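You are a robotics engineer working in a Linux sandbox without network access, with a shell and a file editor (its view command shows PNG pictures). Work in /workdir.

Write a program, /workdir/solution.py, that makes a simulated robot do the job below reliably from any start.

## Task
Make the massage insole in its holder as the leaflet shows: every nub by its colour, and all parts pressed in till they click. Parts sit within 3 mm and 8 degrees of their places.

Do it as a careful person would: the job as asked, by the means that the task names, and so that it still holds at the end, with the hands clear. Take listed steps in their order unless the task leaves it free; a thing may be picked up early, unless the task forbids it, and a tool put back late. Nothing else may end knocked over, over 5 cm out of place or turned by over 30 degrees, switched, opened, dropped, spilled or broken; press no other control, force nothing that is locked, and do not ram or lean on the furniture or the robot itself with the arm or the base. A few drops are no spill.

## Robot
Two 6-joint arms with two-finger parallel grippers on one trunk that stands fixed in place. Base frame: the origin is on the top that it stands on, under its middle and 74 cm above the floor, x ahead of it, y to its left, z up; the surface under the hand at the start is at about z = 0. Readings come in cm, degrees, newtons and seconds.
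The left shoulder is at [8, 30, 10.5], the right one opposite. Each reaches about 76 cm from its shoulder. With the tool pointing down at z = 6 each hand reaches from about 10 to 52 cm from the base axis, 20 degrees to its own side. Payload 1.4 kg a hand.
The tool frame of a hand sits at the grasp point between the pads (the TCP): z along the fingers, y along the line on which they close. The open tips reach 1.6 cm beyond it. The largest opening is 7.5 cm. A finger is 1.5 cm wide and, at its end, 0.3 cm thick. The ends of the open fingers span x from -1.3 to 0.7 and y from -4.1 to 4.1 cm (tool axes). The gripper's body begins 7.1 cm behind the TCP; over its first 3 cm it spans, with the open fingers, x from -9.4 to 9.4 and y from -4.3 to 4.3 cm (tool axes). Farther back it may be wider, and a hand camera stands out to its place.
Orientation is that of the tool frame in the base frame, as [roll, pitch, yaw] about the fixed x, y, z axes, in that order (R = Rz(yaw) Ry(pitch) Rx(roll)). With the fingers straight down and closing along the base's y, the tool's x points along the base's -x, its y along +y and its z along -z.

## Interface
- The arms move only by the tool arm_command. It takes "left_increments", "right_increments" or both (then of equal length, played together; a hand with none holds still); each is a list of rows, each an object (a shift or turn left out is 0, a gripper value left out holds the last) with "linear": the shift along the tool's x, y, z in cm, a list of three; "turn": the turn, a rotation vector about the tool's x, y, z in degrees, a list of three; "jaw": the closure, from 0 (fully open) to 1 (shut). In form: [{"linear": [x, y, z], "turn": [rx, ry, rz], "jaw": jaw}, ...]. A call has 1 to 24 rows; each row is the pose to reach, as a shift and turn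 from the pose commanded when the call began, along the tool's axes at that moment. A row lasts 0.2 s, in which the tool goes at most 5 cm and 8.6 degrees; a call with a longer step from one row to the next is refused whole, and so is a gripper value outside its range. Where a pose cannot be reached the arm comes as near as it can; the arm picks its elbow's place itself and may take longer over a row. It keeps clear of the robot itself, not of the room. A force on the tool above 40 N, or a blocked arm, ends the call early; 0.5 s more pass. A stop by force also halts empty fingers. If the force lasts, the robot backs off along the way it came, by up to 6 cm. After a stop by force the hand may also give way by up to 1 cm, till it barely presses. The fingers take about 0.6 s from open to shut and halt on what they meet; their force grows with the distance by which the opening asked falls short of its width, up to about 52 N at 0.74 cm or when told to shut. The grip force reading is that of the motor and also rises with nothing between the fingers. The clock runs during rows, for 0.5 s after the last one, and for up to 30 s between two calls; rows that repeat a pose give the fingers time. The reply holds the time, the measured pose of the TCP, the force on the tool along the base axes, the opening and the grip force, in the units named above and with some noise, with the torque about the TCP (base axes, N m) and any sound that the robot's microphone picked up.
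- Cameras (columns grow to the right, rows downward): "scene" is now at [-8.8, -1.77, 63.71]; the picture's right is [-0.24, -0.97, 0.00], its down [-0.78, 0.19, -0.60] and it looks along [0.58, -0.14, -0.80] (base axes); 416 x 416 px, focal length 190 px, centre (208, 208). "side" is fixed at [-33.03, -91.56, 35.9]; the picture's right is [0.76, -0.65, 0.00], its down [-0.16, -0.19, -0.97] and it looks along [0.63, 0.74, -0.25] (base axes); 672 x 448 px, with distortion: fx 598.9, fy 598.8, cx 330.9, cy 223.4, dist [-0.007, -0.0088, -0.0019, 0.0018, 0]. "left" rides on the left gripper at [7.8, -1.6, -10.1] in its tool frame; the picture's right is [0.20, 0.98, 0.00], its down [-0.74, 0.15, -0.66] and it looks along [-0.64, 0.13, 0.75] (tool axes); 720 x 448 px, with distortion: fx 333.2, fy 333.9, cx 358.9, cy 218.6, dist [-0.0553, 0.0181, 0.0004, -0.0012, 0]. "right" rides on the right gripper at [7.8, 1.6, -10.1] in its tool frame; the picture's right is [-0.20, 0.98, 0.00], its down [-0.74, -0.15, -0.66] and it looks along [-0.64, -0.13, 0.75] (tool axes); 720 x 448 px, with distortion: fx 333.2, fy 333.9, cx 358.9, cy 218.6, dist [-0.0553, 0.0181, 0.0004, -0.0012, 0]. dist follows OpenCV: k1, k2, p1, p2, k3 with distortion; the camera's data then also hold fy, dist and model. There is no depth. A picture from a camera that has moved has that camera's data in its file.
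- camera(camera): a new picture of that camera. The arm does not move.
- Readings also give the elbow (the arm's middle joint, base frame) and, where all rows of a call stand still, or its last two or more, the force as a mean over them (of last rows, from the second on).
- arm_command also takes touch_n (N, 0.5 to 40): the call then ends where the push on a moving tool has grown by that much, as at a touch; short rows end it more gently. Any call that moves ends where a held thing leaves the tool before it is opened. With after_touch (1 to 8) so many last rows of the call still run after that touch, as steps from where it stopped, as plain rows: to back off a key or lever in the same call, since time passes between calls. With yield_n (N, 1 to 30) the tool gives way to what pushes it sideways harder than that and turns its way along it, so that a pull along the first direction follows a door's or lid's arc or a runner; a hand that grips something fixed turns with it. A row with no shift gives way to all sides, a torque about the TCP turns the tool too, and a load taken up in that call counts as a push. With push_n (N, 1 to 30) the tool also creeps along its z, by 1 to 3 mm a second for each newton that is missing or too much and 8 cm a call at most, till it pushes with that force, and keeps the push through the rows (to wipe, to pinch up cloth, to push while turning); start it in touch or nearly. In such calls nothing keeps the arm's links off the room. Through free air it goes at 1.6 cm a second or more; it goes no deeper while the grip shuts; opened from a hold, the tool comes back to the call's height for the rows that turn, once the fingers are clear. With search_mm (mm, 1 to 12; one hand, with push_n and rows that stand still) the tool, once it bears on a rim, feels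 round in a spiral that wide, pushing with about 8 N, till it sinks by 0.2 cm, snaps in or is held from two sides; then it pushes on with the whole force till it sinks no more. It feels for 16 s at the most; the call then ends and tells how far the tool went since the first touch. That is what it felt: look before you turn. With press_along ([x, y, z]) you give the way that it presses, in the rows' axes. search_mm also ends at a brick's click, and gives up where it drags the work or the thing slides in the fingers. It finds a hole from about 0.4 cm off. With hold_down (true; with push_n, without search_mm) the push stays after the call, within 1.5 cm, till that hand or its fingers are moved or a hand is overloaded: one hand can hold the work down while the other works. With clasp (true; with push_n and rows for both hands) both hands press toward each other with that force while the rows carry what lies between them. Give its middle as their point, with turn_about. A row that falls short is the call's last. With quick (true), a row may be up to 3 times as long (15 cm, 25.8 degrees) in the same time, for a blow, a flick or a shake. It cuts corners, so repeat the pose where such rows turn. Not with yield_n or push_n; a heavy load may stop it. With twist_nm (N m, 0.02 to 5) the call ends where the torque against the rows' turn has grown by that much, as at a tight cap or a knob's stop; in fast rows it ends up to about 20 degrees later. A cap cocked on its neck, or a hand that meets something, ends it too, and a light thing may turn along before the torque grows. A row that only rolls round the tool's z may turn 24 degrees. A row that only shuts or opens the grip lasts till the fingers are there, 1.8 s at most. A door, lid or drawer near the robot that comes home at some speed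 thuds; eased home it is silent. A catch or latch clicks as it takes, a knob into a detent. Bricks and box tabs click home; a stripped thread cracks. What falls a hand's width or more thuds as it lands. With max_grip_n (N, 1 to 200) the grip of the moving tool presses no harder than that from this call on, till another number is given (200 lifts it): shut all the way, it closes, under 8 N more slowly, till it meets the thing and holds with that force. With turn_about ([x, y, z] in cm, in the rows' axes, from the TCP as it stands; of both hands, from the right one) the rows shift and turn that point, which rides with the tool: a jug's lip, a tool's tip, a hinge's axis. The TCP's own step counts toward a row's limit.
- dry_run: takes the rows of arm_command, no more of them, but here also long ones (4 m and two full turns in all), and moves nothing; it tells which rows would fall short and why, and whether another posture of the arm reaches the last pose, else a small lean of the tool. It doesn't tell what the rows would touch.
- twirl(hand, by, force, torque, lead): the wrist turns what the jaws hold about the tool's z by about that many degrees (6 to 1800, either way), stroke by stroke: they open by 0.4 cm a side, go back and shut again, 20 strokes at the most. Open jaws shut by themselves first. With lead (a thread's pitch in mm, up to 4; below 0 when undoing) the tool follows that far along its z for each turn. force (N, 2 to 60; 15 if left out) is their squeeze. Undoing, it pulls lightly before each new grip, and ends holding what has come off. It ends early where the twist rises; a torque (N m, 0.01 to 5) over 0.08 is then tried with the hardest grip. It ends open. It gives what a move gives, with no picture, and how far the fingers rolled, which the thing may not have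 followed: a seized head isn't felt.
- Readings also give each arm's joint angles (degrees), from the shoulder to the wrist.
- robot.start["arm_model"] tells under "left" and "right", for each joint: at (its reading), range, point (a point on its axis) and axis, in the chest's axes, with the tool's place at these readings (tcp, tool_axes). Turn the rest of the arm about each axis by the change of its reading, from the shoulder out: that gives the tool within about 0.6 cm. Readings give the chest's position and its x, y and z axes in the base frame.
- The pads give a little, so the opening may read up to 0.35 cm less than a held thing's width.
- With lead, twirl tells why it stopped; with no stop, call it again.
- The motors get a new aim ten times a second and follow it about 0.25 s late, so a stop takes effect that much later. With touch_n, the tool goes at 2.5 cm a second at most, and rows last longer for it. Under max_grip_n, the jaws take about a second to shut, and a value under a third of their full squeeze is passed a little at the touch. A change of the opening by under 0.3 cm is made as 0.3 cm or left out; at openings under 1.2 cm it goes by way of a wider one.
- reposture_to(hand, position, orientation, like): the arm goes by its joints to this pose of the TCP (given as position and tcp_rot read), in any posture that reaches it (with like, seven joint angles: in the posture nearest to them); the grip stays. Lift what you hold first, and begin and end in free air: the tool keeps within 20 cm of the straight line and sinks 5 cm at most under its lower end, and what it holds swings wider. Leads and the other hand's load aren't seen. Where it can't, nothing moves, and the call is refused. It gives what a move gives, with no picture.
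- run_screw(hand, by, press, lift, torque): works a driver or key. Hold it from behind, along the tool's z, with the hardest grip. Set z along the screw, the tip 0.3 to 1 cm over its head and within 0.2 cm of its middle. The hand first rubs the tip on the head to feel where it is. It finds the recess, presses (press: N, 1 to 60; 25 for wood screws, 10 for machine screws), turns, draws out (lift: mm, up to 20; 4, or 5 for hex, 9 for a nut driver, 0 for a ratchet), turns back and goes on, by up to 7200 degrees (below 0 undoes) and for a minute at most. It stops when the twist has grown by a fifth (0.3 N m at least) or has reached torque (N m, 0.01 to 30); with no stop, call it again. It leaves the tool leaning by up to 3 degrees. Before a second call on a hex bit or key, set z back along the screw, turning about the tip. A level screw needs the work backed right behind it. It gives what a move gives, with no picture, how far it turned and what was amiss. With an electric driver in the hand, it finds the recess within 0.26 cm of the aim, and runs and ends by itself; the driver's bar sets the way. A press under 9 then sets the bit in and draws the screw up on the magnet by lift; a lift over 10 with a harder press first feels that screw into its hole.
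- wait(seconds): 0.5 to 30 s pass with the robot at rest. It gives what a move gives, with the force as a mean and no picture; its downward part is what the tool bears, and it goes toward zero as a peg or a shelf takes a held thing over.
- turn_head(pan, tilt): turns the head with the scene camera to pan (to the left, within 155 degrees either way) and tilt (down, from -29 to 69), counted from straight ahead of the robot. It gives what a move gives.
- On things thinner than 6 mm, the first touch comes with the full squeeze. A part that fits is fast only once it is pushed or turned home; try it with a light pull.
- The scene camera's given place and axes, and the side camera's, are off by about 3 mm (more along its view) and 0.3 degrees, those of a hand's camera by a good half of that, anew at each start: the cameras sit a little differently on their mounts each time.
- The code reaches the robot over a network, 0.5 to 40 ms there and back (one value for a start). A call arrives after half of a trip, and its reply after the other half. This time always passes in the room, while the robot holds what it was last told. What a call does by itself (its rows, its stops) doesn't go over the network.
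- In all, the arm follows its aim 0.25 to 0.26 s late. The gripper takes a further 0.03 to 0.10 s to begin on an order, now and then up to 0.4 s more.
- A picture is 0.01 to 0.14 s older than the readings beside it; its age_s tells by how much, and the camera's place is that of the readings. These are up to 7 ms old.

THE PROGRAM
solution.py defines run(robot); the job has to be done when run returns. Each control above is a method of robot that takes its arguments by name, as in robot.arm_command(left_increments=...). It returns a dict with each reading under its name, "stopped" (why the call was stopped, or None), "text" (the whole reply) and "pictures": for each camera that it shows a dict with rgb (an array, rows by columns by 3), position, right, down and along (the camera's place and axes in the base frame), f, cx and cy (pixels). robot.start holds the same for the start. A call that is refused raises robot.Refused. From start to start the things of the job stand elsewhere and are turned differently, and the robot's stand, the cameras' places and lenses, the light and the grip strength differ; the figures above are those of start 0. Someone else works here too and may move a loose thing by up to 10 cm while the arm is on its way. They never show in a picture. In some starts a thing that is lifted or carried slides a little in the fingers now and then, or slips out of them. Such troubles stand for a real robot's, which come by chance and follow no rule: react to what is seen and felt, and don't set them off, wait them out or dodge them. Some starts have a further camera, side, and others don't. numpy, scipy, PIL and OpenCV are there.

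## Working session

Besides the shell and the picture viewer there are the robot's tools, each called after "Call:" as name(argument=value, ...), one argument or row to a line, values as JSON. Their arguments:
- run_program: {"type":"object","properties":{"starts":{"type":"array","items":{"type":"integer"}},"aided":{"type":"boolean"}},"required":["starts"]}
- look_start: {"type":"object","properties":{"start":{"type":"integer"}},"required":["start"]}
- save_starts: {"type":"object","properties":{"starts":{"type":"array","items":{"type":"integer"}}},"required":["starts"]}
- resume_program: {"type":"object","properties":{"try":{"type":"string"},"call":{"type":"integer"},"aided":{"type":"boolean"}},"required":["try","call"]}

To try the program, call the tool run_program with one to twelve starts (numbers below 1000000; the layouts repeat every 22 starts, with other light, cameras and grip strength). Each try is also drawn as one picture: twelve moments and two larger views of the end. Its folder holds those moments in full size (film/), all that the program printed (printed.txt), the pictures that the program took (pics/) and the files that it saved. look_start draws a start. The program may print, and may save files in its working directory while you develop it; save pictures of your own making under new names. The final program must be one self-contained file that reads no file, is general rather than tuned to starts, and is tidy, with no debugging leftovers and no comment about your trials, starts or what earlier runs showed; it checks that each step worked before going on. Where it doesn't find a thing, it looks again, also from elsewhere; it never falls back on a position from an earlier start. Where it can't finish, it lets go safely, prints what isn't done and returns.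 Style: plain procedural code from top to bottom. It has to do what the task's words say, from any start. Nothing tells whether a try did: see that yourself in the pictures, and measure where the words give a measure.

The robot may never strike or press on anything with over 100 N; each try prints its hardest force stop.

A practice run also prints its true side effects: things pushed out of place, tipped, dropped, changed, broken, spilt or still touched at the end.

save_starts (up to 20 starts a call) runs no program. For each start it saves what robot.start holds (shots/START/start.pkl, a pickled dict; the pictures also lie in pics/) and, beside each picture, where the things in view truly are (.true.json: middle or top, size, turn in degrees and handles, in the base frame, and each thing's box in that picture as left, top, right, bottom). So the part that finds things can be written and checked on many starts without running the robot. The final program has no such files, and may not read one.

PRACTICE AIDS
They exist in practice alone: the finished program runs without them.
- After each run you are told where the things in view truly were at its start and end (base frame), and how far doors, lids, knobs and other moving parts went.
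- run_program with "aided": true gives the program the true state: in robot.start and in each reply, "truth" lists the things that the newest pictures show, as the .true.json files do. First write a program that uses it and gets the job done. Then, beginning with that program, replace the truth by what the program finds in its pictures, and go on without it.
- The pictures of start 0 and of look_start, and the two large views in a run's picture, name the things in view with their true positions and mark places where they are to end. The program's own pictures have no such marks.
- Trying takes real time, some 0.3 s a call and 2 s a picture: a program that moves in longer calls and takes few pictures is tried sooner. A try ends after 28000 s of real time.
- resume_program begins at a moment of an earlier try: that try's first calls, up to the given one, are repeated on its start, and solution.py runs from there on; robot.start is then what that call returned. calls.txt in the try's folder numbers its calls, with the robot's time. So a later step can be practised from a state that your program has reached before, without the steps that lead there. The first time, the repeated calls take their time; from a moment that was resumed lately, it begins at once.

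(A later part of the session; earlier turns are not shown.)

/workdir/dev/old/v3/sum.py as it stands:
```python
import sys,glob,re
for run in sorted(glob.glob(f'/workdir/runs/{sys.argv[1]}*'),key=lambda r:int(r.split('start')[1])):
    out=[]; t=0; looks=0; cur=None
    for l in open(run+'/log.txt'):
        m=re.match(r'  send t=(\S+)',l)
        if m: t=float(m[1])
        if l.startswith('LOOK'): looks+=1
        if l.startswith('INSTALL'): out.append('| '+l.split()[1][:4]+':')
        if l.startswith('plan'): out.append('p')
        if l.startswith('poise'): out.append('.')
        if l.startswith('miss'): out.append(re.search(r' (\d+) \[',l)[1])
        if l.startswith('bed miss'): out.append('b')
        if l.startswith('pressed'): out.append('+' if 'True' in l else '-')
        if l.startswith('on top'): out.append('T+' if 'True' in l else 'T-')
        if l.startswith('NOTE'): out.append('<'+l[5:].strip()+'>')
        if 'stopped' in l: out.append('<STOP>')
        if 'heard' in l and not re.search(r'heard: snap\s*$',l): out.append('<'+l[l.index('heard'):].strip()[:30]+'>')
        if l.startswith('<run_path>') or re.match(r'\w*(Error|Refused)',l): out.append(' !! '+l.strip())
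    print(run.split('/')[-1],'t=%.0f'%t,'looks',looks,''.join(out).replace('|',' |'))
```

Call:
run_program(
  starts=[32,33,34,35,36,37,38,39,40,41,42,43],
)

```text
start 32: the program ran to its end; ended at 416 s after 297 calls; force stops 0; side effects: none; picture: runs/023_start32/film.png
truly, at the start (base frame, cm): insole holder middle [30.9, -19.0, 1.5], turned -92.0 degrees; moulded footbed middle [31.3, 7.2, 2.1], turned -89.0 degrees; heel cushion middle [23.9, 19.8, 1.9], turned -89.0 degrees; arch support middle [35.9, 20.1, 2.1], turned -89.0 degrees; black massage nub middle [28.0, -34.0, 2.1], turned -90.0 degrees; yellow massage nub middle [40.0, -34.0, 2.1], turned -90.0 degrees; blue massage nub middle [22.0, -34.0, 2.1], turned -90.0 degrees; black massage nub middle [34.0, -40.0, 2.1], turned -90.0 degrees; yellow massage nub middle [28.0, -40.0, 2.1], turned -90.0 degrees; yellow massage nub middle [22.0, -40.0, 2.1], turned -90.0 degrees; blue massage nub middle [34.0, -46.0, 2.1], turned -90.0 degrees; blue massage nub middle [28.0, -46.0, 2.1], turned -90.0 degrees; black massage nub middle [22.0, -46.0, 2.1], turned -90.0 degrees; black massage nub middle [34.0, -34.0, 2.1], turned -90.0 degrees; footbed board middle [31.1, 13.0, 0.9], turned -89.0 degrees; work t-shirt middle [30.2, 48.2, 4.8], its own corners (two of the hem, then the upper outer ends) [[31.1, 38.8, 0.8], [28.3, 49.2, 0.6], [43.1, 40.1, 1.6], [24.3, 41.3, 0.5]], the middle of its top edge [33.5, 59.2, 0.8], 12% lying open
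truly, at the end (base frame, cm): insole holder middle [30.9, -19.0, 1.5], turned -92.0 degrees; moulded footbed middle [30.9, -19.9, 2.4], turned -92.0 degrees; heel cushion middle [21.0, -18.5, 2.9], turned -88.0 degrees; arch support middle [28.4, -19.7, 3.1], turned -95.0 degrees; black massage nub middle [38.7, -20.0, 3.1], turned -62.0 degrees; yellow massage nub middle [41.3, -21.5, 3.1], turned -77.0 degrees; blue massage nub middle [34.9, -23.1, 3.1], turned -17.0 degrees; black massage nub middle [32.7, -20.1, 3.1], turned -47.0 degrees; yellow massage nub middle [38.1, -23.0, 3.1], turned -63.0 degrees; yellow massage nub middle [35.3, -17.2, 3.1], turned -2.0 degrees; blue massage nub middle [38.5, -17.0, 3.1], turned -32.0 degrees; blue massage nub middle [35.7, -20.2, 3.1], turned -47.0 degrees; black massage nub middle [24.5, -18.9, 3.1], turned -17.0 degrees; black massage nub middle [41.6, -18.4, 3.1], turned -77.0 degrees; footbed board middle [31.1, 13.0, 0.9], turned -89.0 degrees; work t-shirt middle [30.2, 48.2, 4.8], its own corners (two of the hem, then the upper outer ends) [[31.1, 38.8, 0.8], [28.3, 49.2, 0.6], [43.1, 40.1, 1.6], [24.3, 41.3, 0.5]], the middle of its top edge [33.5, 59.2, 0.8], 12% lying open

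start 33: the program ran to its end; ended at 402 s after 289 calls; force stops 0; side effects: none; picture: runs/023_start33/film.png
truly, at the start (base frame, cm): insole holder middle [31.6, 8.7, 1.5], turned -92.0 degrees; moulded footbed middle [31.8, 26.5, 2.1], turned -91.0 degrees; heel cushion middle [25.0, 39.4, 1.9], turned -91.0 degrees; arch support middle [37.0, 39.2, 2.1], turned -91.0 degrees; black massage nub middle [24.9, -15.2, 2.1], turned -77.0 degrees; yellow massage nub middle [36.6, -12.6, 2.1], turned -77.0 degrees; blue massage nub middle [19.0, -16.5, 2.1], turned -77.0 degrees; black massage nub middle [32.0, -19.8, 2.1], turned -77.0 degrees; yellow massage nub middle [26.2, -21.1, 2.1], turned -77.0 degrees; yellow massage nub middle [20.3, -22.4, 2.1], turned -77.0 degrees; blue massage nub middle [33.3, -25.6, 2.1], turned -77.0 degrees; blue massage nub middle [27.5, -26.9, 2.1], turned -77.0 degrees; black massage nub middle [21.6, -28.2, 2.1], turned -77.0 degrees; black massage nub middle [30.7, -13.9, 2.1], turned -77.0 degrees; footbed board middle [31.9, 32.3, 0.9], turned -91.0 degrees; nub board middle [29.4, -21.9, 0.9], turned -77.0 degrees
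truly, at the end (base frame, cm): insole holder middle [31.6, 8.7, 1.5], turned -92.0 degrees; moulded footbed middle [31.5, 7.9, 2.4], turned -92.0 degrees; heel cushion middle [21.7, 9.3, 2.9], turned -94.0 degrees; arch support middle [29.0, 8.1, 3.1], turned -92.0 degrees; black massage nub middle [39.3, 7.7, 3.1], turned -152.0 degrees; yellow massage nub middle [41.9, 6.2, 3.1], turned -62.0 degrees; blue massage nub middle [35.5, 4.6, 3.1], turned -137.0 degrees; black massage nub middle [33.3, 7.6, 3.1], turned -136.0 degrees; yellow massage nub middle [38.7, 4.7, 3.1], turned -167.0 degrees; yellow massage nub middle [35.9, 10.5, 3.1], turned -2.0 degrees; blue massage nub middle [39.2, 10.7, 3.1], turned -47.0 degrees; blue massage nub middle [36.3, 7.5, 3.1], turned -17.0 degrees; black massage nub middle [25.2, 8.9, 3.1], turned -2.0 degrees; black massage nub middle [42.2, 9.3, 3.1], turned -47.0 degrees; footbed board middle [31.9, 32.3, 0.9], turned -91.0 degrees; nub board middle [29.4, -21.8, 0.9], turned -77.0 degrees

start 34: the program ran to its end; ended at 421 s after 312 calls; force stops 0; side effects: none; picture: runs/023_start34/film.png
truly, at the start (base frame, cm): insole holder middle [30.8, 6.8, 1.5], turned -101.0 degrees; moulded footbed middle [32.4, 26.1, 2.1], turned -84.0 degrees; heel cushion middle [23.9, 38.1, 1.9], turned -84.0 degrees; arch support middle [35.9, 39.4, 2.1], turned -84.0 degrees; black massage nub middle [28.0, -13.2, 2.1], turned -90.0 degrees; yellow massage nub middle [40.0, -13.1, 2.1], turned -90.0 degrees; blue massage nub middle [22.0, -13.2, 2.1], turned -90.0 degrees; black massage nub middle [34.0, -19.1, 2.1], turned -90.0 degrees; yellow massage nub middle [28.0, -19.2, 2.1], turned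 -90.0 degrees; yellow massage nub middle [22.0, -19.2, 2.1], turned -90.0 degrees; blue massage nub middle [34.1, -25.1, 2.1], turned -90.0 degrees; blue massage nub middle [28.1, -25.2, 2.1], turned -90.0 degrees; black massage nub middle [22.1, -25.2, 2.1], turned -90.0 degrees; black massage nub middle [34.0, -13.1, 2.1], turned -90.0 degrees; footbed board middle [31.7, 31.9, 0.9], turned -84.0 degrees; nub board middle [31.0, -20.6, 0.9], turned -90.0 degrees
truly, at the end (base frame, cm): insole holder middle [30.8, 6.8, 1.5], turned -101.0 degrees; moulded footbed middle [30.6, 6.0, 2.4], turned -101.0 degrees; heel cushion middle [21.1, 8.9, 2.9], turned -97.0 degrees; arch support middle [28.2, 6.6, 3.1], turned -101.0 degrees; black massage nub middle [38.3, 4.6, 3.1], turned -71.0 degrees; yellow massage nub middle [40.6, 2.8, 3.1], turned -71.0 degrees; blue massage nub middle [34.0, 2.1, 3.1], turned -70.0 degrees; black massage nub middle [32.3, 5.5, 3.1], turned -40.0 degrees; yellow massage nub middle [37.2, 1.7, 3.1], turned -71.0 degrees; yellow massage nub middle [35.4, 7.9, 3.1], turned -160.0 degrees; blue massage nub middle [38.6, 7.6, 3.1], turned -55.0 degrees; blue massage nub middle [35.3, 4.9, 3.1], turned -55.0 degrees; black massage nub middle [24.5, 8.0, 3.1], turned 4.0 degrees; black massage nub middle [41.4, 5.7, 3.1], turned -75.0 degrees; footbed board middle [31.7, 31.8, 0.9], turned -84.0 degrees; nub board middle [31.0, -20.6, 0.9], turned -90.0 degrees

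start 35: the program ran to its end; ended at 428 s after 306 calls; force stops 0; side effects: none; picture: runs/023_start35/film.png
truly, at the start (base frame, cm): insole holder middle [31.7, 7.9, 1.5], turned -104.0 degrees; moulded footbed middle [31.0, 26.6, 2.1], turned -92.0 degrees; heel cushion middle [24.3, 39.6, 1.9], turned -92.0 degrees; arch support middle [36.3, 39.2, 2.1], turned -92.0 degrees; black massage nub middle [25.9, -15.9, 2.1], turned -80.0 degrees; yellow massage nub middle [37.7, -13.8, 2.1], turned -80.0 degrees; blue massage nub middle [20.0, -16.9, 2.1], turned -80.0 degrees; black massage nub middle [32.9, -20.7, 2.1], turned -80.0 degrees; yellow massage nub middle [27.0, -21.8, 2.1], turned -80.0 degrees; yellow massage nub middle [21.0, -22.8, 2.1], turned -80.0 degrees; blue massage nub middle [33.9, -26.6, 2.1], turned -80.0 degrees; blue massage nub middle [28.0, -27.7, 2.1], turned -80.0 degrees; black massage nub middle [22.1, -28.7, 2.1], turned -80.0 degrees; black massage nub middle [31.8, -14.8, 2.1], turned -80.0 degrees; footbed board middle [31.1, 32.4, 0.9], turned -92.0 degrees; nub board middle [30.2, -22.7, 0.9], turned -80.0 degrees
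truly, at the end (base frame, cm): insole holder middle [31.7, 7.9, 1.5], turned -104.0 degrees; moulded footbed middle [31.6, 7.1, 2.4], turned -104.0 degrees; heel cushion middle [22.3, 10.5, 2.9], turned -107.0 degrees; arch support middle [29.2, 7.8, 3.1], turned -105.0 degrees; black massage nub middle [39.2, 5.3, 3.1], turned -74.0 degrees; yellow massage nub middle [41.4, 3.3, 3.1], turned -59.0 degrees; blue massage nub middle [34.8, 3.1, 3.1], turned 1.0 degrees; black massage nub middle [33.3, 6.5, 3.1], turned -104.0 degrees; yellow massage nub middle [37.9, 2.5, 3.1], turned -58.0 degrees; yellow massage nub middle [36.5, 8.7, 3.1], turned -15.0 degrees; blue massage nub middle [39.6, 8.2, 3.1], turned -44.0 degrees; blue massage nub middle [36.2, 5.7, 3.1], turned -31.0 degrees; black massage nub middle [25.6, 9.4, 3.1], turned -13.0 degrees; black massage nub middle [42.3, 6.2, 3.1], turned -57.0 degrees; footbed board middle [31.1, 32.4, 0.9], turned -92.0 degrees; nub board middle [30.1, -22.8, 0.9], turned -80.0 degrees

start 36: the program ran to its end; ended at 401 s after 284 calls; force stops 0; side effects: none; picture: runs/023_start36/film.png
truly, at the start (base frame, cm): insole holder middle [32.4, -18.4, 1.5], turned -86.0 degrees; moulded footbed middle [31.9, 6.0, 2.1], turned -91.0 degrees; heel cushion middle [25.1, 18.9, 1.9], turned -91.0 degrees; arch support middle [37.1, 18.7, 2.1], turned -91.0 degrees; black massage nub middle [27.4, -34.9, 2.1], turned -92.0 degrees; yellow massage nub middle [39.4, -35.2, 2.1], turned -92.0 degrees; blue massage nub middle [21.4, -34.7, 2.1], turned -92.0 degrees; black massage nub middle [33.2, -41.0, 2.1], turned -92.0 degrees; yellow massage nub middle [27.2, -40.9, 2.1], turned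 -92.0 degrees; yellow massage nub middle [21.2, -40.7, 2.1], turned -92.0 degrees; blue massage nub middle [33.0, -47.0, 2.1], turned -92.0 degrees; blue massage nub middle [27.0, -46.9, 2.1], turned -92.0 degrees; black massage nub middle [21.0, -46.7, 2.1], turned -92.0 degrees; black massage nub middle [33.4, -35.0, 2.1], turned -92.0 degrees; work t-shirt middle [30.2, 48.2, 4.8], its own corners (two of the hem, then the upper outer ends) [[31.1, 38.8, 0.8], [28.3, 49.2, 0.6], [43.1, 40.1, 1.6], [24.3, 41.3, 0.5]], the middle of its top edge [33.5, 59.2, 0.8], 12% lying open; footbed board middle [32.0, 11.8, 0.9], turned -91.0 degrees
truly, at the end (base frame, cm): insole holder middle [32.4, -18.4, 1.5], turned -86.0 degrees; moulded footbed middle [32.4, -19.2, 2.4], turned -86.0 degrees; heel cushion middle [22.5, -18.9, 2.9], turned -84.0 degrees; arch support middle [29.9, -19.3, 3.1], turned -87.0 degrees; black massage nub middle [40.2, -18.5, 3.1], turned -56.0 degrees; yellow massage nub middle [42.9, -19.7, 3.1], turned -71.0 degrees; blue massage nub middle [36.7, -22.0, 3.1], turned -10.0 degrees; black massage nub middle [34.2, -19.3, 3.1], turned -56.0 degrees; yellow massage nub middle [39.9, -21.6, 3.1], turned -40.0 degrees; yellow massage nub middle [36.5, -16.1, 3.1], turned -11.0 degrees; blue massage nub middle [39.7, -15.5, 3.1], turned -41.0 degrees; blue massage nub middle [37.2, -19.0, 3.1], turned -41.0 degrees; black massage nub middle [26.0, -18.9, 3.1], turned -26.0 degrees; black massage nub middle [42.9, -16.6, 3.1], turned -57.0 degrees; work t-shirt middle [30.2, 48.2, 4.8], its own corners (two of the hem, then the upper outer ends) [[31.1, 38.8, 0.8], [28.3, 49.2, 0.6], [43.1, 40.1, 1.6], [24.3, 41.3, 0.5]], the middle of its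 top edge [33.5, 59.2, 0.8], 12% lying open; footbed board middle [32.0, 11.7, 0.9], turned -91.0 degrees

start 37: the program ran to its end; ended at 410 s after 294 calls; force stops 0; side effects: none; picture: runs/023_start37/film.png
truly, at the start (base frame, cm): insole holder middle [30.7, -18.1, 1.5], turned -82.0 degrees; moulded footbed middle [31.8, 7.3, 2.1], turned -92.0 degrees; heel cushion middle [25.1, 20.3, 1.9], turned -92.0 degrees; arch support middle [37.1, 19.9, 2.1], turned -92.0 degrees; black massage nub middle [27.5, -34.8, 2.1], turned -96.0 degrees; yellow massage nub middle [39.4, -36.0, 2.1], turned -96.0 degrees; blue massage nub middle [21.5, -34.1, 2.1], turned -96.0 degrees; black massage nub middle [32.8, -41.3, 2.1], turned -96.0 degrees; yellow massage nub middle [26.9, -40.7, 2.1], turned -96.0 degrees; yellow massage nub middle [20.9, -40.1, 2.1], turned -96.0 degrees; blue massage nub middle [32.2, -47.3, 2.1], turned -96.0 degrees; blue massage nub middle [26.2, -46.7, 2.1], turned -96.0 degrees; black massage nub middle [20.3, -46.1, 2.1], turned -96.0 degrees; black massage nub middle [33.4, -35.4, 2.1], turned -96.0 degrees; footbed board middle [31.9, 13.1, 0.9], turned -92.0 degrees; work t-shirt middle [30.2, 48.2, 4.8], its own corners (two of the hem, then the upper outer ends) [[31.1, 38.8, 0.8], [28.3, 49.2, 0.6], [43.1, 40.1, 1.6], [24.3, 41.3, 0.5]], the middle of its top edge [33.5, 59.2, 0.8], 12% lying open
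truly, at the end (base frame, cm): insole holder middle [30.7, -18.1, 1.5], turned -82.0 degrees; moulded footbed middle [31.0, -18.8, 2.4], turned -83.0 degrees; heel cushion middle [21.1, -19.1, 2.9], turned -82.0 degrees; arch support middle [28.5, -19.0, 3.1], turned -84.0 degrees; black massage nub middle [38.7, -17.7, 3.1], turned -54.0 degrees; yellow massage nub middle [41.5, -18.7, 3.1], turned -62.0 degrees; blue massage nub middle [35.5, -21.3, 3.1], turned 10.0 degrees; black massage nub middle [32.8, -18.7, 3.1], turned -53.0 degrees; yellow massage nub middle [38.6, -20.7, 3.1], turned -37.0 degrees; yellow massage nub middle [34.9, -15.5, 3.1], turned 15.0 degrees; blue massage nub middle [38.0, -14.7, 3.1], turned -38.0 degrees; blue massage nub middle [35.8, -18.3, 3.1], turned -37.0 degrees; black massage nub middle [24.6, -18.9, 3.1], turned -8.0 degrees; black massage nub middle [41.3, -15.7, 3.1], turned -67.0 degrees; footbed board middle [31.9, 13.0, 0.9], turned -92.0 degrees; work t-shirt middle [30.2, 48.2, 4.8], its own corners (two of the hem, then the upper outer ends) [[31.1, 38.8, 0.8], [28.3, 49.2, 0.6], [43.1, 40.1, 1.6], [24.3, 41.3, 0.5]], the middle of its top edge [33.5, 59.2, 0.8], 12% lying open

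start 38: the program ran to its end; ended at 444 s after 319 calls; force stops 0; side effects: none; picture: runs/023_start38/film.png
truly, at the start (base frame, cm): insole holder middle [36.2, 6.3, 1.5], turned -101.0 degrees; moulded footbed middle [36.1, 27.7, 2.1], turned -90.0 degrees; heel cushion middle [29.0, 40.5, 1.9], turned -90.0 degrees; arch support middle [41.0, 40.5, 2.1], turned -90.0 degrees; black massage nub middle [31.1, -15.9, 2.1], turned -89.0 degrees; yellow massage nub middle [43.1, -15.6, 2.1], turned -89.0 degrees; blue massage nub middle [25.1, -16.0, 2.1], turned -89.0 degrees; black massage nub middle [37.3, -21.7, 2.1], turned -89.0 degrees; yellow massage nub middle [31.3, -21.9, 2.1], turned -89.0 degrees; yellow massage nub middle [25.3, -22.0, 2.1], turned -89.0 degrees; blue massage nub middle [37.4, -27.7, 2.1], turned -89.0 degrees; blue massage nub middle [31.4, -27.9, 2.1], turned -89.0 degrees; black massage nub middle [25.4, -28.0, 2.1], turned -89.0 degrees; black massage nub middle [37.1, -15.7, 2.1], turned -89.0 degrees; footbed board middle [36.0, 33.5, 0.9], turned -90.0 degrees; nub board middle [34.3, -23.3, 0.9], turned -89.0 degrees
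truly, at the end (base frame, cm): insole holder middle [36.2, 6.3, 1.5], turned -101.0 degrees; moulded footbed middle [36.0, 5.5, 2.4], turned -102.0 degrees; heel cushion middle [26.5, 8.4, 2.9], turned -102.0 degrees; arch support middle [33.6, 6.1, 3.1], turned -102.0 degrees; black massage nub middle [43.7, 4.0, 3.1], turned -71.0 degrees; yellow massage nub middle [46.0, 2.2, 3.1], turned -71.0 degrees; blue massage nub middle [39.4, 1.6, 3.1], turned -11.0 degrees; black massage nub middle [37.7, 4.9, 3.1], turned -39.0 degrees; yellow massage nub middle [42.6, 1.2, 3.1], turned -55.0 degrees; yellow massage nub middle [40.8, 7.3, 3.1], turned -41.0 degrees; blue massage nub middle [44.0, 7.0, 3.1], turned -41.0 degrees; blue massage nub middle [40.7, 4.3, 3.1], turned -41.0 degrees; black massage nub middle [29.9, 7.5, 3.1], turned 18.0 degrees; black massage nub middle [46.7, 5.1, 3.1], turned -71.0 degrees; footbed board middle [36.0, 33.5, 0.9], turned -90.0 degrees; nub board middle [34.3, -23.3, 0.9], turned -89.0 degrees

start 39: the program ran to its end; ended at 89 s after 77 calls; force stops 0; side effects: none; picture: runs/023_start39/film.png
truly, at the start (base frame, cm): insole holder middle [31.8, -19.9, 1.5], turned -93.0 degrees; moulded footbed middle [31.6, 6.5, 2.1], turned -89.0 degrees; heel cushion middle [24.5, 19.2, 1.9], turned -89.0 degrees; arch support middle [36.5, 19.3, 2.1], turned -89.0 degrees; black massage nub middle [26.0, -35.5, 2.1], turned -87.0 degrees; yellow massage nub middle [38.0, -35.0, 2.1], turned -87.0 degrees; blue massage nub middle [20.0, -35.8, 2.1], turned -87.0 degrees; black massage nub middle [32.3, -41.3, 2.1], turned -87.0 degrees; yellow massage nub middle [26.3, -41.5, 2.1], turned -87.0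 degrees; yellow massage nub middle [20.3, -41.8, 2.1], turned -87.0 degrees; blue massage nub middle [32.6, -47.3, 2.1], turned -87.0 degrees; blue massage nub middle [26.6, -47.5, 2.1], turned -87.0 degrees; black massage nub middle [20.6, -47.8, 2.1], turned -87.0 degrees; black massage nub middle [32.0, -35.3, 2.1], turned -87.0 degrees; footbed board middle [31.5, 12.3, 0.9], turned -89.0 degrees; work t-shirt middle [30.2, 48.2, 4.8], its own corners (two of the hem, then the upper outer ends) [[31.1, 38.8, 0.8], [28.3, 49.2, 0.6], [43.1, 40.1, 1.6], [24.3, 41.3, 0.5]], the middle of its top edge [33.5, 59.2, 0.8], 12% lying open
truly, at the end (base frame, cm): insole holder middle [31.8, -19.9, 1.5], turned -93.0 degrees; moulded footbed middle [31.8, -20.8, 2.4], turned -93.0 degrees; heel cushion middle [24.4, 19.3, 1.9], turned -90.0 degrees; arch support middle [36.5, 19.3, 2.1], turned -89.0 degrees; black massage nub middle [26.0, -35.5, 2.1], turned -87.0 degrees; yellow massage nub middle [38.0, -35.0, 2.1], turned -87.0 degrees; blue massage nub middle [20.0, -35.8, 2.1], turned -87.0 degrees; black massage nub middle [32.3, -41.3, 2.1], turned -87.0 degrees; yellow massage nub middle [26.3, -41.5, 2.1], turned -87.0 degrees; yellow massage nub middle [20.3, -41.8, 2.1], turned -87.0 degrees; blue massage nub middle [32.6, -47.3, 2.1], turned -87.0 degrees; blue massage nub middle [26.6, -47.5, 2.1], turned -87.0 degrees; black massage nub middle [25.5, -19.7, 3.1], turned -2.0 degrees; black massage nub middle [32.0, -35.3, 2.1], turned -87.0 degrees; footbed board middle [31.5, 12.3, 0.9], turned -89.0 degrees; work t-shirt middle [30.2, 48.2, 4.8], its own corners (two of the hem, then the upper outer ends) [[31.1, 38.8, 0.8], [28.3, 49.2, 0.6], [43.1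, 40.1, 1.6], [24.3, 41.3, 0.5]], the middle of its top edge [33.5, 59.2, 0.8], 12% lying open
Stopped: the right arm is blocked. Not done: heel cushion, arch support, black nub, black nub, black nub, blue nub, blue nub, blue nub, yellow nub, yellow nub, yellow nub

start 40: the program ran to its end; ended at 467 s after 343 calls; force stops 0; side effects: none; picture: runs/023_start40/film.png
truly, at the start (base frame, cm): insole holder middle [31.3, 8.1, 1.5], turned -96.0 degrees; moulded footbed middle [31.7, 25.9, 2.1], turned -93.0 degrees; heel cushion middle [25.3, 39.0, 1.9], turned -93.0 degrees; arch support middle [37.3, 38.4, 2.1], turned -93.0 degrees; black massage nub middle [25.8, -12.7, 2.1], turned -91.0 degrees; yellow massage nub middle [37.8, -12.9, 2.1], turned -91.0 degrees; blue massage nub middle [19.8, -12.5, 2.1], turned -91.0 degrees; black massage nub middle [31.7, -18.8, 2.1], turned -91.0 degrees; yellow massage nub middle [25.7, -18.7, 2.1], turned -91.0 degrees; yellow massage nub middle [19.7, -18.5, 2.1], turned -91.0 degrees; blue massage nub middle [31.6, -24.8, 2.1], turned -91.0 degrees; blue massage nub middle [25.6, -24.7, 2.1], turned -91.0 degrees; black massage nub middle [19.6, -24.5, 2.1], turned -91.0 degrees; black massage nub middle [31.8, -12.8, 2.1], turned -91.0 degrees; footbed board middle [31.9, 31.7, 0.9], turned -93.0 degrees; nub board middle [28.7, -20.2, 0.9], turned -91.0 degrees
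truly, at the end (base frame, cm): insole holder middle [31.3, 8.1, 1.5], turned -96.0 degrees; moulded footbed middle [31.2, 7.3, 2.4], turned -97.0 degrees; heel cushion middle [21.6, 9.5, 2.9], turned -100.0 degrees; arch support middle [28.8, 7.7, 3.1], turned -97.0 degrees; black massage nub middle [39.0, 6.4, 3.1], turned -64.0 degrees; yellow massage nub middle [41.5, 4.8, 3.1], turned 174.0 degrees; blue massage nub middle [35.0, 3.7, 3.1], turned -82.0 degrees; black massage nub middle [25.0, 8.8, 3.1], turned -52.0 degrees; yellow massage nub middle [38.2, 3.5, 3.1], turned -141.0 degrees; yellow massage nub middle [35.9, 9.5, 3.1], turned -143.0 degrees; blue massage nub middle [39.1, 9.4, 3.1], turned -51.0 degrees; blue massage nub middle [36.0, 6.5, 3.1], turned -141.0 degrees; black massage nub middle [33.1, 6.9, 3.1], turned -82.0 degrees; black massage nub middle [42.0, 7.7, 3.1], turned -67.0 degrees; footbed board middle [31.9, 31.6, 0.9], turned -93.0 degrees; nub board middle [28.7, -20.3, 0.9], turned -91.0 degrees

start 41: the program ran to its end; ended at 87 s after 66 calls; force stops 0; side effects: none; picture: runs/023_start41/film.png
truly, at the start (base frame, cm): insole holder middle [31.2, -20.5, 1.5], turned -88.0 degrees; moulded footbed middle [31.5, 6.3, 2.1], turned -86.0 degrees; heel cushion middle [23.7, 18.7, 1.9], turned -86.0 degrees; arch support middle [35.7, 19.4, 2.1], turned -86.0 degrees; black massage nub middle [26.4, -35.5, 2.1], turned -85.0 degrees; yellow massage nub middle [38.4, -34.6, 2.1], turned -85.0 degrees; blue massage nub middle [20.4, -36.0, 2.1], turned -85.0 degrees; black massage nub middle [32.9, -41.1, 2.1], turned -85.0 degrees; yellow massage nub middle [26.9, -41.5, 2.1], turned -85.0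 degrees; yellow massage nub middle [20.9, -42.0, 2.1], turned -85.0 degrees; blue massage nub middle [33.3, -47.0, 2.1], turned -85.0 degrees; blue massage nub middle [27.4, -47.5, 2.1], turned -85.0 degrees; black massage nub middle [21.4, -48.0, 2.1], turned -85.0 degrees; black massage nub middle [32.4, -35.1, 2.1], turned -85.0 degrees; work t-shirt middle [30.2, 48.2, 4.8], its own corners (two of the hem, then the upper outer ends) [[31.1, 38.8, 0.8], [28.3, 49.2, 0.6], [43.1, 40.1, 1.6], [24.3, 41.3, 0.5]], the middle of its top edge [33.5, 59.2, 0.8], 12% lying open; footbed board middle [31.1, 12.1, 0.9], turned -86.0 degrees
truly, at the end (base frame, cm): insole holder middle [31.2, -20.5, 1.5], turned -88.0 degrees; moulded footbed middle [31.4, -21.4, 2.4], turned -87.0 degrees; heel cushion middle [23.7, 18.7, 1.9], turned -86.0 degrees; arch support middle [35.7, 19.4, 2.1], turned -86.0 degrees; black massage nub middle [26.4, -35.5, 2.1], turned -85.0 degrees; yellow massage nub middle [38.4, -34.6, 2.1], turned -85.0 degrees; blue massage nub middle [20.4, -36.0, 2.1], turned -85.0 degrees; black massage nub middle [32.9, -41.1, 2.1], turned -85.0 degrees; yellow massage nub middle [26.9, -41.5, 2.1], turned -85.0 degrees; yellow massage nub middle [20.9, -42.0, 2.1], turned -85.0 degrees; blue massage nub middle [33.3, -47.0, 2.1], turned -85.0 degrees; blue massage nub middle [27.4, -47.5, 2.1], turned -85.0 degrees; black massage nub middle [25.0, -20.9, 3.1], turned -12.0 degrees; black massage nub middle [32.4, -35.1, 2.1], turned -85.0 degrees; work t-shirt middle [30.2, 48.2, 4.8], its own corners (two of the hem, then the upper outer ends) [[31.1, 38.8, 0.8], [28.3, 49.2, 0.6], [43.1, 40.1, 1.6], [24.3, 41.3, 0.5]], the middle of its top edge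 [33.5, 59.2, 0.8], 12% lying open; footbed board middle [31.1, 12.1, 0.9], turned -86.0 degrees
Stopped: the right arm is blocked. Not done: heel cushion, arch support, black nub, black nub, black nub, blue nub, blue nub, blue nub, yellow nub, yellow nub, yellow nub

start 42: the program ran to its end; ended at 458 s after 331 calls; force stops 0; side effects: none; picture: runs/023_start42/film.png
truly, at the start (base frame, cm): insole holder middle [30.5, -19.2, 1.5], turned -94.0 degrees; moulded footbed middle [31.2, 6.9, 2.1], turned -93.0 degrees; heel cushion middle [24.9, 20.1, 1.9], turned -93.0 degrees; arch support middle [36.8, 19.4, 2.1], turned -93.0 degrees; black massage nub middle [28.0, -34.0, 2.1], turned -90.0 degrees; yellow massage nub middle [40.0, -34.0, 2.1], turned -90.0 degrees; blue massage nub middle [22.0, -34.0, 2.1], turned -90.0 degrees; black massage nub middle [34.0, -40.0, 2.1], turned -90.0 degrees; yellow massage nub middle [28.0, -40.0, 2.1], turned -90.0 degrees; yellow massage nub middle [22.0, -40.0, 2.1], turned -90.0 degrees; blue massage nub middle [34.0, -46.0, 2.1], turned -90.0 degrees; blue massage nub middle [28.0, -46.0, 2.1], turned -90.0 degrees; black massage nub middle [22.0, -46.0, 2.1], turned -90.0 degrees; black massage nub middle [34.0, -34.0, 2.1], turned -90.0 degrees; footbed board middle [31.5, 12.7, 0.9], turned -93.0 degrees; work t-shirt middle [30.2, 48.2, 4.8], its own corners (two of the hem, then the upper outer ends) [[31.1, 38.8, 0.8], [28.3, 49.2, 0.6], [43.1, 40.1, 1.6], [24.3, 41.3, 0.5]], the middle of its top edge [33.5, 59.2, 0.8], 12% lying open
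truly, at the end (base frame, cm): insole holder middle [30.5, -19.2, 1.5], turned -94.0 degrees; moulded footbed middle [30.4, -19.9, 2.4], turned -93.0 degrees; heel cushion middle [20.7, -18.3, 2.9], turned -97.0 degrees; arch support middle [28.0, -19.7, 3.1], turned -92.0 degrees; black massage nub middle [38.3, -20.3, 3.1], turned -50.0 degrees; yellow massage nub middle [40.8, -21.8, 3.1], turned -79.0 degrees; blue massage nub middle [34.4, -23.3, 3.1], turned -4.0 degrees; black massage nub middle [32.3, -20.2, 3.1], turned -49.0 degrees; yellow massage nub middle [37.6, -23.3, 3.1], turned -48.0 degrees; yellow massage nub middle [35.0, -17.4, 3.1], turned 13.0 degrees; blue massage nub middle [38.2, -17.3, 3.1], turned -33.0 degrees; blue massage nub middle [35.3, -20.4, 3.1], turned -34.0 degrees; black massage nub middle [24.1, -18.8, 3.1], turned -33.0 degrees; black massage nub middle [41.2, -18.8, 3.1], turned -63.0 degrees; work t-shirt middle [30.2, 48.2, 4.8], its own corners (two of the hem, then the upper outer ends) [[31.1, 38.8, 0.8], [28.3, 49.2, 0.6], [43.1, 40.1, 1.6], [24.3, 41.3, 0.5]], the middle of its top edge [33.5, 59.2, 0.8], 12% lying open; footbed board middle [31.5, 12.7, 0.9], turned -93.0 degrees

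start 43: the program ran to its end; ended at 468 s after 319 calls; force stops 0; side effects: none; picture: runs/023_start43/film.png
truly, at the start (base frame, cm): insole holder middle [30.6, -18.0, 1.5], turned -84.0 degrees; moulded footbed middle [31.1, 7.7, 2.1], turned -90.0 degrees; heel cushion middle [24.0, 20.5, 1.9], turned -90.0 degrees; arch support middle [36.0, 20.5, 2.1], turned -90.0 degrees; black massage nub middle [25.6, -34.7, 2.1], turned -84.0 degrees; yellow massage nub middle [37.5, -33.3, 2.1], turned -84.0 degrees; blue massage nub middle [19.6, -35.3, 2.1], turned -84.0 degrees; black massage nub middle [32.2, -40.0, 2.1], turned -84.0 degrees; yellow massage nub middle [26.3, -40.6, 2.1], turned -84.0 degrees; yellow massage nub middle [20.3, -41.3, 2.1], turned -84.0 degrees; blue massage nub middle [32.9, -45.9, 2.1], turned -84.0 degrees; blue massage nub middle [26.9, -46.6, 2.1], turned -84.0 degrees; black massage nub middle [21.0, -47.2, 2.1], turned -84.0 degrees; black massage nub middle [31.6, -34.0, 2.1], turned -84.0 degrees; footbed board middle [31.0, 13.5, 0.9], turned -90.0 degrees; work t-shirt middle [30.2, 48.2, 4.8], its own corners (two of the hem, then the upper outer ends) [[31.1, 38.8, 0.8], [28.3, 49.2, 0.6], [43.1, 40.1, 1.6], [24.3, 41.3, 0.5]], the middle of its top edge [33.5, 59.2, 0.8], 12% lying open
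truly, at the end (base frame, cm): insole holder middle [30.6, -18.0, 1.5], turned -84.0 degrees; moulded footbed middle [30.7, -18.7, 2.4], turned -84.0 degrees; heel cushion middle [20.8, -18.8, 2.9], turned -81.0 degrees; arch support middle [28.3, -18.9, 3.1], turned -85.0 degrees; black massage nub middle [38.5, -17.8, 3.1], turned -23.0 degrees; yellow massage nub middle [41.2, -18.9, 3.1], turned -54.0 degrees; blue massage nub middle [35.2, -21.4, 3.1], turned 22.0 degrees; black massage nub middle [32.6, -18.7, 3.1], turned -39.0 degrees; yellow massage nub middle [38.3, -20.9, 3.1], turned -39.0 degrees; yellow massage nub middle [34.8, -15.5, 3.1], turned 22.0 degrees; blue massage nub middle [37.9, -14.9, 3.1], turned -39.0 degrees; blue massage nub middle [35.6, -18.4, 3.1], turned -24.0 degrees; black massage nub middle [24.3, -18.6, 3.1], turned 6.0 degrees; black massage nub middle [41.1, -15.9, 3.1], turned -54.0 degrees; footbed board middle [31.0, 13.5, 0.9], turned -90.0 degrees; work t-shirt middle [30.2, 48.2, 4.8], its own corners (two of the hem, then the upper outer ends) [[31.1, 38.8, 0.8], [28.3, 49.2, 0.6], [43.1, 40.1, 1.6], [24.3, 41.3, 0.5]], the middle of its top edge [33.5, 59.2, 0.8], 12% lying open
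```

```bash
cd /workdir/dev; python3 sum.py 023; for s in 39 41; do echo == $s; grep -n "INSTALL heel" -A60 /workdir/runs/023_start$s/log.txt | cut -c1-420; done
```

```text
023_start32 t=416 looks 65 pppb.b....b...b[0.15 0.14 0.29] | blac:pp0..1+ | heel:ppp0...1.2+ | arch:pppp0....1+ | blac:p0..1+ | blac:p0..1+ | blac:p0....1+ | blue:p0...1+ | blue:p0..1+ | blue:p0....1+ | yell:p0...1+ | yell:p0....1+ | yell:p0....1+
023_start33 t=402 looks 62 pppb..b....b[0.11 0.05 0.2 ] | blac:ppp0....1+ | heel:pp0..1+ | arch:pp0..1+ | blac:p0....1+ | blac:pp0....1+ | blac:p0.1+ | blue:p0..1+ | blue:p0..<lost in hand>1+ | blue:p0....1+ | yell:p0...<lost in hand>1+ | yell:p0...1+ | yell:p0.<lost in hand>1+
023_start34 t=421 looks 68 ppp<slid False [0.01 0.   0.23 0.5  3.17 1.51]>b..b..b..b[0.29 0.21 0.3 ] | blac:ppp0...1+ | heel:pp0..1+ | arch:pp<lost in hand>0..1.2+ | blac:p0....1....<lost in hand>2..3+ | blac:p0.1+ | blac:p<slid True [-0.17 -0.08  0.12  0.23 -0.35 -5.45]>0.1+ | blue:p0....1.2+ | blue:p0.<lost in hand>1+ | blue:p0....1+ | yell:p<lost in hand>0....1+ | yell:p0....<lost in hand>1+ | yell:p0....1.2.<lost in hand>3+
023_start35 t=428 looks 67 pppb..b....b...b...b....b[0.17 0.29 0.23] | blac:ppp0....1+ | heel:p<moved heel cushion [-6.7  12.54]>p0..1+ | arch:pp0...1...2+ | blac:p0..1+ | blac:p0.1+ | blac:pp0.<lost in hand>1+ | blue:p0....1....<lost in hand>2+ | blue:p0..<lost in hand>1+ | blue:p0...1+ | yell:p0...<lost in hand>1+ | yell:p0....<lost in hand>1+ | yell:p<slid True [-0.12 -0.05  0.12  0.02 -1.42 -0.17]>0...<lost in hand>1+
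023_start36 t=401 looks 64 pppb.b[0.3  0.2  0.37] | blac:pp0...1+ | heel:pp0.1..2..3.4+ | arch:p<moved footbed [-1.59 -2.95]>pp0...1+ | blac:pp0.1+ | blac:p0....1+ | blac:p0..1+ | blue:p0..1+ | blue:p0....1+ | blue:p0..1+ | yell:p0..1+ | yell:p0...1+ | yell:p0.1+
023_start37 t=410 looks 62 pppb[0.25 0.06 0.28] | blac:pp0..1+ | heel:pp0..1+ | arch:ppp0....1..2+ | blac:p0..<lost in hand>1.2+ | blac:p0...1+ | blac:p0...1<heard: pop>-T+ | blue:p0...1+ | blue:p0..1+ | blue:p0..1+ | yell:p0....1+ | yell:p0...1+ | yell:p0..1+
023_start38 t=444 looks 69 ppp<slid False [ 0.02  0.05  0.39 -0.31  5.15  0.91]>b....b....b[0.28 0.12 0.38] | blac:ppp0....<lost in hand>1....2+ | heel:pp0..1..2+ | arch:pp0.1+ | blac:p0...1+ | blac:p0...1+ | blac:p0....1+ | blue:p0....1...2....<lost in hand>3+ | blue:p0....1.<lost in hand>2+ | blue:p0...1+ | yell:p0....<lost in hand>1+ | yell:p0...<lost in hand>1+ | yell:p0....<lost in hand>1+
023_start39 t=89 looks 15 pppb[0.16 0.28 0.26] | blac:pp0..1+ | heel:pp<lost at [23.09 19.99  2.34]><stopped the right arm is blocked><STOP>
023_start40 t=467 looks 73 ppp<lost in hand><slid False [ 0.06 -0.09  0.48 -0.23  6.5   2.65]>bb.b.b....b....b[0.13 0.27 0.25] | blac:ppp0.1+ | heel:pp0...1+ | arch:pp0..1+ | blac:pp0....<lost in hand>1....2.3+ | blac:pp0..<slid True [ 0.31 -0.02  0.33  0.02 -0.16 -0.06]>1...<slid True [ 0.01  0.01 -0.01  0.02 -0.2  -0.28]>2....<slid True [ 0.01 -0.   -0.01  0.01 -0.02 -0.13]>3..<slid True [-0.04  0.    0.05  0.02  0.46 -0.15]>4.<slid True [ 0.03  0.   -0.05 -0.06 -0.41  0.58]>5..<slid True [-0.03 -0.    0.03  0.03 -0.35 -0.32]>6+ | blac:p0....<slid True [-0.04  0.03  0.1  -0.03 -0.13 -0.18]>1+ | blue:p0....1+ | blue:p0...<lost in hand>1+ | blue:p0..<slid True [-0.14 -0.01  0.24 -0.04 -0.7   0.26]>1+ | yell:p0....1+ | yell:p0..1+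 | yell:p0....1+
023_start41 t=86 looks 14 pppb.b..<lost at [ 26.61 -20.97   5.41]><moved footbed [ 4.47 -0.33]>[0.08 0.18 0.3 ] | blac:pp0..1+ | heel:pp<stopped the right arm is blocked><STOP>
023_start42 t=458 looks 72 pp<moved footbed [-3.3 -0.1]>pp<slid False [-0.3  -0.12  0.01 -0.36  0.03  2.31]>b..b....b.b..b....b[0.15 0.17 0.31] | blac:pp0..1+ | heel:ppp0.1.2.3-T+ | arch:ppp0...1..2+ | blac:p0.1+ | blac:p0..1+ | blac:p0..1+ | blue:p0....1+ | blue:p0....1+ | blue:p0..1+ | yell:p0....1+ | yell:p0....<slid True [-0.1  -0.05  0.17 -0.01 -0.45  0.02]>1+ | yell:p0..1+
023_start43 t=468 looks 71 pppb....b[0.06 0.09 0.28] | blac:pp0.1+ | heel:ppp0..1.2...3.4....5...6+ | arch:ppp0...<lost in hand>1+ | blac:p0..1+ | blac:p0...1+ | blac:p0..1+ | blue:p0....1....2+ | blue:p0....1+ | blue:p0....1..2.3+ | yell:p0..1+ | yell:p0...1..2.3+ | yell:p0.1+
== 39
99:INSTALL heel cushion
100-plan heel cushion upright right score 10.5 tilt 24 joints [ 67.92  49.08  55.31  53.19  81.21 -20.33] [ 26.42 -24.34 140.9   53.53  68.03 -64.96]
101-  send t=64.7 right 2 None  at [ 24.51 -19.45  10.98] slack [ 0.2  -0.52 -0.64  0.27  0.01  0.2 ] F [0.6, 0.2, -2.1] gap 1.91 0.2  
102-  send t=68.0 right 14 0.0  at [21.46 12.12 14.71] slack [ 0.28  0.63 -0.39  0.05  0.35  0.19] F [1.3, 2.2, 1.8] gap 7.46 0.1  
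103-LOOK 13 right
104-  fit 13 green n 60 share 1.00 at [22.56 20.17  2.38] yaw 0.5 slant 0.8 moved [-0.24 -0.43  0.58  0.58 -0.48  0.46] sd [0.02 0.06 0.06 0.4  0.42 2.49]
105-plan heel cushion upright right score 7.7 tilt 21 joints [71.57 52.2  49.24 57.6  88.61 -3.63] [ 30.31 -26.04 141.83  49.8   74.55 -46.04]
106-  send t=70.2 right 5 None  at [22.44 19.82  8.15] slack [ 0.23  1.07 -1.04  0.66 -0.59 -0.52] F [-1.1, -7.0, -1.1] gap 7.46 0.1  
107-  send t=71.4 right 1 0.2  at [22.54 19.67  5.92] slack [ 0.09 -1.13  0.04 -0.28 -0.2  -0.03] F [1.7, 5.5, 1.3] gap 5.94 0.1  
108-LOOK 14 right
109-  fit 14 green n 60 share 1.00 at [23.08 20.03  2.44] yaw 0.6 slant 1.3 moved [ 0.51 -0.14  0.06  0.42 -0.32  0.1 ] sd [0.01 0.02 0.02 0.29 0.31 0.85]
110-  send t=72.8 right 4 None  at [23.09 19.63  3.88] slack [-0.17 -1.37  0.94 -0.69  0.38 -0.17] F [1.5, 6.9, 0.4] gap 5.94 0.0  
111-  send t=73.6 right 1 None  at [22.83 19.74  5.64] slack [ 0.1  -1.02 -0.43  0.34 -0.08  0.41] F [-1.8, -6.6, -2.9] gap 5.94 0.1  
112-  send t=74.5 right 2 None  at [23.04 19.75  4.48] slack [-0.14 -1.07  1.02 -0.68 -0.16  0.16] F [-0.9, -3.2, -1.3] gap 5.94 0.0  
113-LOOK 15 right
114-  fit 15 green n 60 share 1.00 at [23.09 19.99  2.34] yaw 0.8 slant 1.5 moved [ 0.01 -0.04 -0.11  0.12 -0.26  0.22] sd [0.01 0.02 0.02 0.26 0.27 0.87]
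115-  send t=76.3 right 4 1.0 {'max_grip_n': 35} at [22.93 19.8   5.03] slack [-0.19 -0.01  0.91 -0.82 -0.07  0.18] F [-0.2, -1.0, 1.8] gap 1.19 0.0  
116-  send t=77.6 right 4 1.0 {'max_grip_n': 35} at [23.1  19.92  5.01] slack [-0.06 -0.01  0.79 -0.3  -0.09  0.12] F [-0.7, 0.1, 1.0] gap 0.0 15.1  
117-  send t=79.0 right 4 1.0 {'max_grip_n': 35} at [23.1  19.93  5.01] slack [-0.06 -0.04  0.86 -0.33 -0.09  0.11] F [-0.3, -0.5, 0.9] gap 0.0 15.0  
118-  send t=79.9 right 1 0.28  at [23.11 19.93  5.01] slack [-0.05 -0.06  0.88 -0.34 -0.09  0.12] F [-0.8, -0.8, -0.1] gap 5.35 0.0  
119-  send t=81.4 right 5 None  at [23.13 19.93  8.09] slack [-0.02  0.55 -0.22  0.2  -0.03  0.24] F [-2.8, -6.9, -2.4] gap 5.35 0.0  
120-NOTE lost at [23.09 19.99  2.34]
121-  send t=82.2 right 1 None  at [23.08 19.9   8.76] slack [0. 0. 0. 0. 0. 0.] F [2.0, 6.1, 1.4] gap 5.35 0.0  right hand out of reach, approached as far as the arm can: row 1 (row 1: the arm would meet the other arm; short by 2.9 cm and 2.0 degrees)
122-  send t=82.9 right 1 None  at [23.13 19.88  8.74] slack [0. 0. 0. 0. 0. 0.] F [1.2, 2.1, -0.1] gap 5.35 0.1  right hand out of reach, approached as far as the arm can: row 1 (row 1: the arm would meet the other arm; short by 3.2 cm and 3.0 degrees)
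123-  send t=83.6 right 1 None  at [23.13 19.88  8.74] slack [0. 0. 0. 0. 0. 0.] F [0.3, 2.3, 0.4] gap 5.35 0.0  right hand out of reach, approached as far as the arm can: row 1 (row 1: the arm would meet the other arm; short by 3.2 cm and 3.0 degrees)
124-  send t=84.4 right 2 None  at [23.13 19.88  8.74] slack [0. 0. 0. 0. 0. 0.] F [0.5, 2.2, 0.0] gap 5.35 0.0  right hand out of reach, approached as far as the arm can: row 1 (row 1: the arm would meet the other arm; short by 3.5 cm and 3.0 degrees)
125-  send t=85.1 right 2 None  at [23.13 19.88  8.74] slack [0. 0. 0. 0. 0. 0.] F [1.1, 1.2, -0.5] gap 5.35 0.1  right hand out of reach, approached as far as the arm can: row 1 (row 1: the arm would meet the other arm; short by 3.5 cm and 3.0 degrees)
126-  send t=85.8 right 2 None  at [23.13 19.88  8.74] slack [0. 0. 0. 0. 0. 0.] F [1.4, 2.2, -0.3] gap 5.35 0.1  right hand out of reach, approached as far as the arm can: row 1 (row 1: the arm would meet the other arm; short by 3.5 cm and 3.0 degrees)
127-NOTE stopped the right arm is blocked
128-  send t=86.6 left 1 None  at [39.64 29.63 13.27] slack [-0.14  0.73 -0.78  0.46 -0.01  0.32] F [-5.1, -0.6, -2.4] gap 7.49 0.1  
129-  send t=87.3 right 1 None  at [23.13 19.88  8.74] slack [0. 0. 0. 0. 0. 0.] F [0.3, 2.0, 0.2] gap 5.35 0.1  right hand out of reach, approached as far as the arm can: row 1 (row 1: the arm would meet the other arm; short by 1.8 cm and 1.0 degrees)
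130-  send t=88.0 right 1 None  at [23.13 19.88  8.74] slack [0. 0. 0. 0. 0. 0.] F [0.8, 2.4, 0.6] gap 5.35 0.1  right hand out of reach, approached as far as the arm can: row 1 (row 1: the arm would meet the other arm; short by 1.8 cm and 1.0 degrees)
131-  send t=88.8 right 1 None  at [23.13 19.88  8.74] slack [0. 0. 0. 0. 0. 0.] F [1.0, 1.4, 0.4] gap 5.35 0.1  right hand out of reach, approached as far as the arm can: row 1 (row 1: the arm would meet the other arm; short by 1.8 cm and 1.0 degrees)
== 41
107:INSTALL heel cushion
108-plan heel cushion upright right score 10.2 tilt 21 joints [ 69.05  49.4   54.19  56.69  82.64 -19.67] [ 23.98 -23.64 140.07  57.15  69.96 -71.82]
109-  send t=68.9 right 2 None  at [ 24.41 -20.97  10.86] slack [-0.11 -0.15 -1.21  0.76  0.02  0.09] F [0.2, -0.2, -1.5] gap 1.92 0.1  
110-  send t=72.4 right 15 0.0  at [20.81 12.76 15.36] slack [ 0.16  0.93 -0.79  0.56 -0.08 -0.39] F [-0.9, -5.1, -3.6] gap 7.5 0.0  
111-LOOK 14 right
112-  fit 14 green n 58 share 0.97 at [22.82 19.29  2.02] yaw 0.9 slant 0.3 moved [-0.38  0.09  0.22  0.16 -0.22  0.9 ] sd [0.02 0.05 0.07 0.42 0.44 2.68]
113-plan heel cushion upright right score 8.8 tilt 21 joints [70.96 49.57 54.   55.5  88.23 -4.61] [ 24.77 -26.74 142.02  52.96  72.48 -55.33]
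114-  send t=73.7 right 5 None  at [20.88 13.01 14.96] slack [0. 0. 0. 0. 0. 0.] F [-1.4, -4.8, -1.2] gap 7.5 0.1  right hand out of reach, approached as far as the arm can: row 1 (row 1: the arm would meet the other arm; short by 2.3 cm and 2.0 degrees)
115-  send t=74.5 right 4 None  at [20.88 13.01 14.95] slack [0. 0. 0. 0. 0. 0.] F [-1.4, -4.0, -1.4] gap 7.5 0.0  right hand out of reach, approached as far as the arm can: row 1 (row 1: the arm would meet the other arm; short by 3.9 cm and 3.0 degrees)
116-  send t=75.2 right 4 None  at [20.87 13.01 14.95] slack [0. 0. 0. 0. 0. 0.] F [-1.7, -4.1, -2.5] gap 7.5 0.0  right hand out of reach, approached as far as the arm can: row 1 (row 1: the arm would meet the other arm; short by 3.7 cm and 3.0 degrees)
117-  send t=75.9 right 4 None  at [20.87 13.02 14.96] slack [0. 0. 0. 0. 0. 0.] F [-1.0, -4.4, -2.3] gap 7.5 0.1  right hand out of reach, approached as far as the arm can: row 1 (row 1: the arm would meet the other arm; short by 2.9 cm and 4.0 degrees)
118-  send t=76.6 right 4 None  at [20.87 13.02 14.96] slack [0. 0. 0. 0. 0. 0.] F [-1.5, -4.5, -2.1] gap 7.5 0.1  right hand out of reach, approached as far as the arm can: row 1 (row 1: the arm would meet the other arm; short by 2.8 cm and 4.0 degrees)
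119-  send t=77.3 right 4 None  at [20.87 13.02 14.96] slack [0. 0. 0. 0. 0. 0.] F [-1.3, -5.2, -2.5] gap 7.5 0.0  right hand out of reach, approached as far as the arm can: row 1 (row 1: the arm would meet the other arm; short by 2.9 cm and 4.0 degrees)
120-NOTE stopped the right arm is blocked
121-  send t=78.3 left 1 None  at [39.8  29.56 13.38] slack [-0.18  0.4  -0.3   0.31  0.   -0.31] F [-7.4, 0.4, -2.8] gap 7.5 0.1  
122-  send t=86.5 right 36 None  at [ 19.49 -62.87  13.2 ] slack [-1.2  -1.07  0.48  0.07  0.38 -0.72] F [1.9, -2.8, 1.7] gap 7.5 0.0  
```

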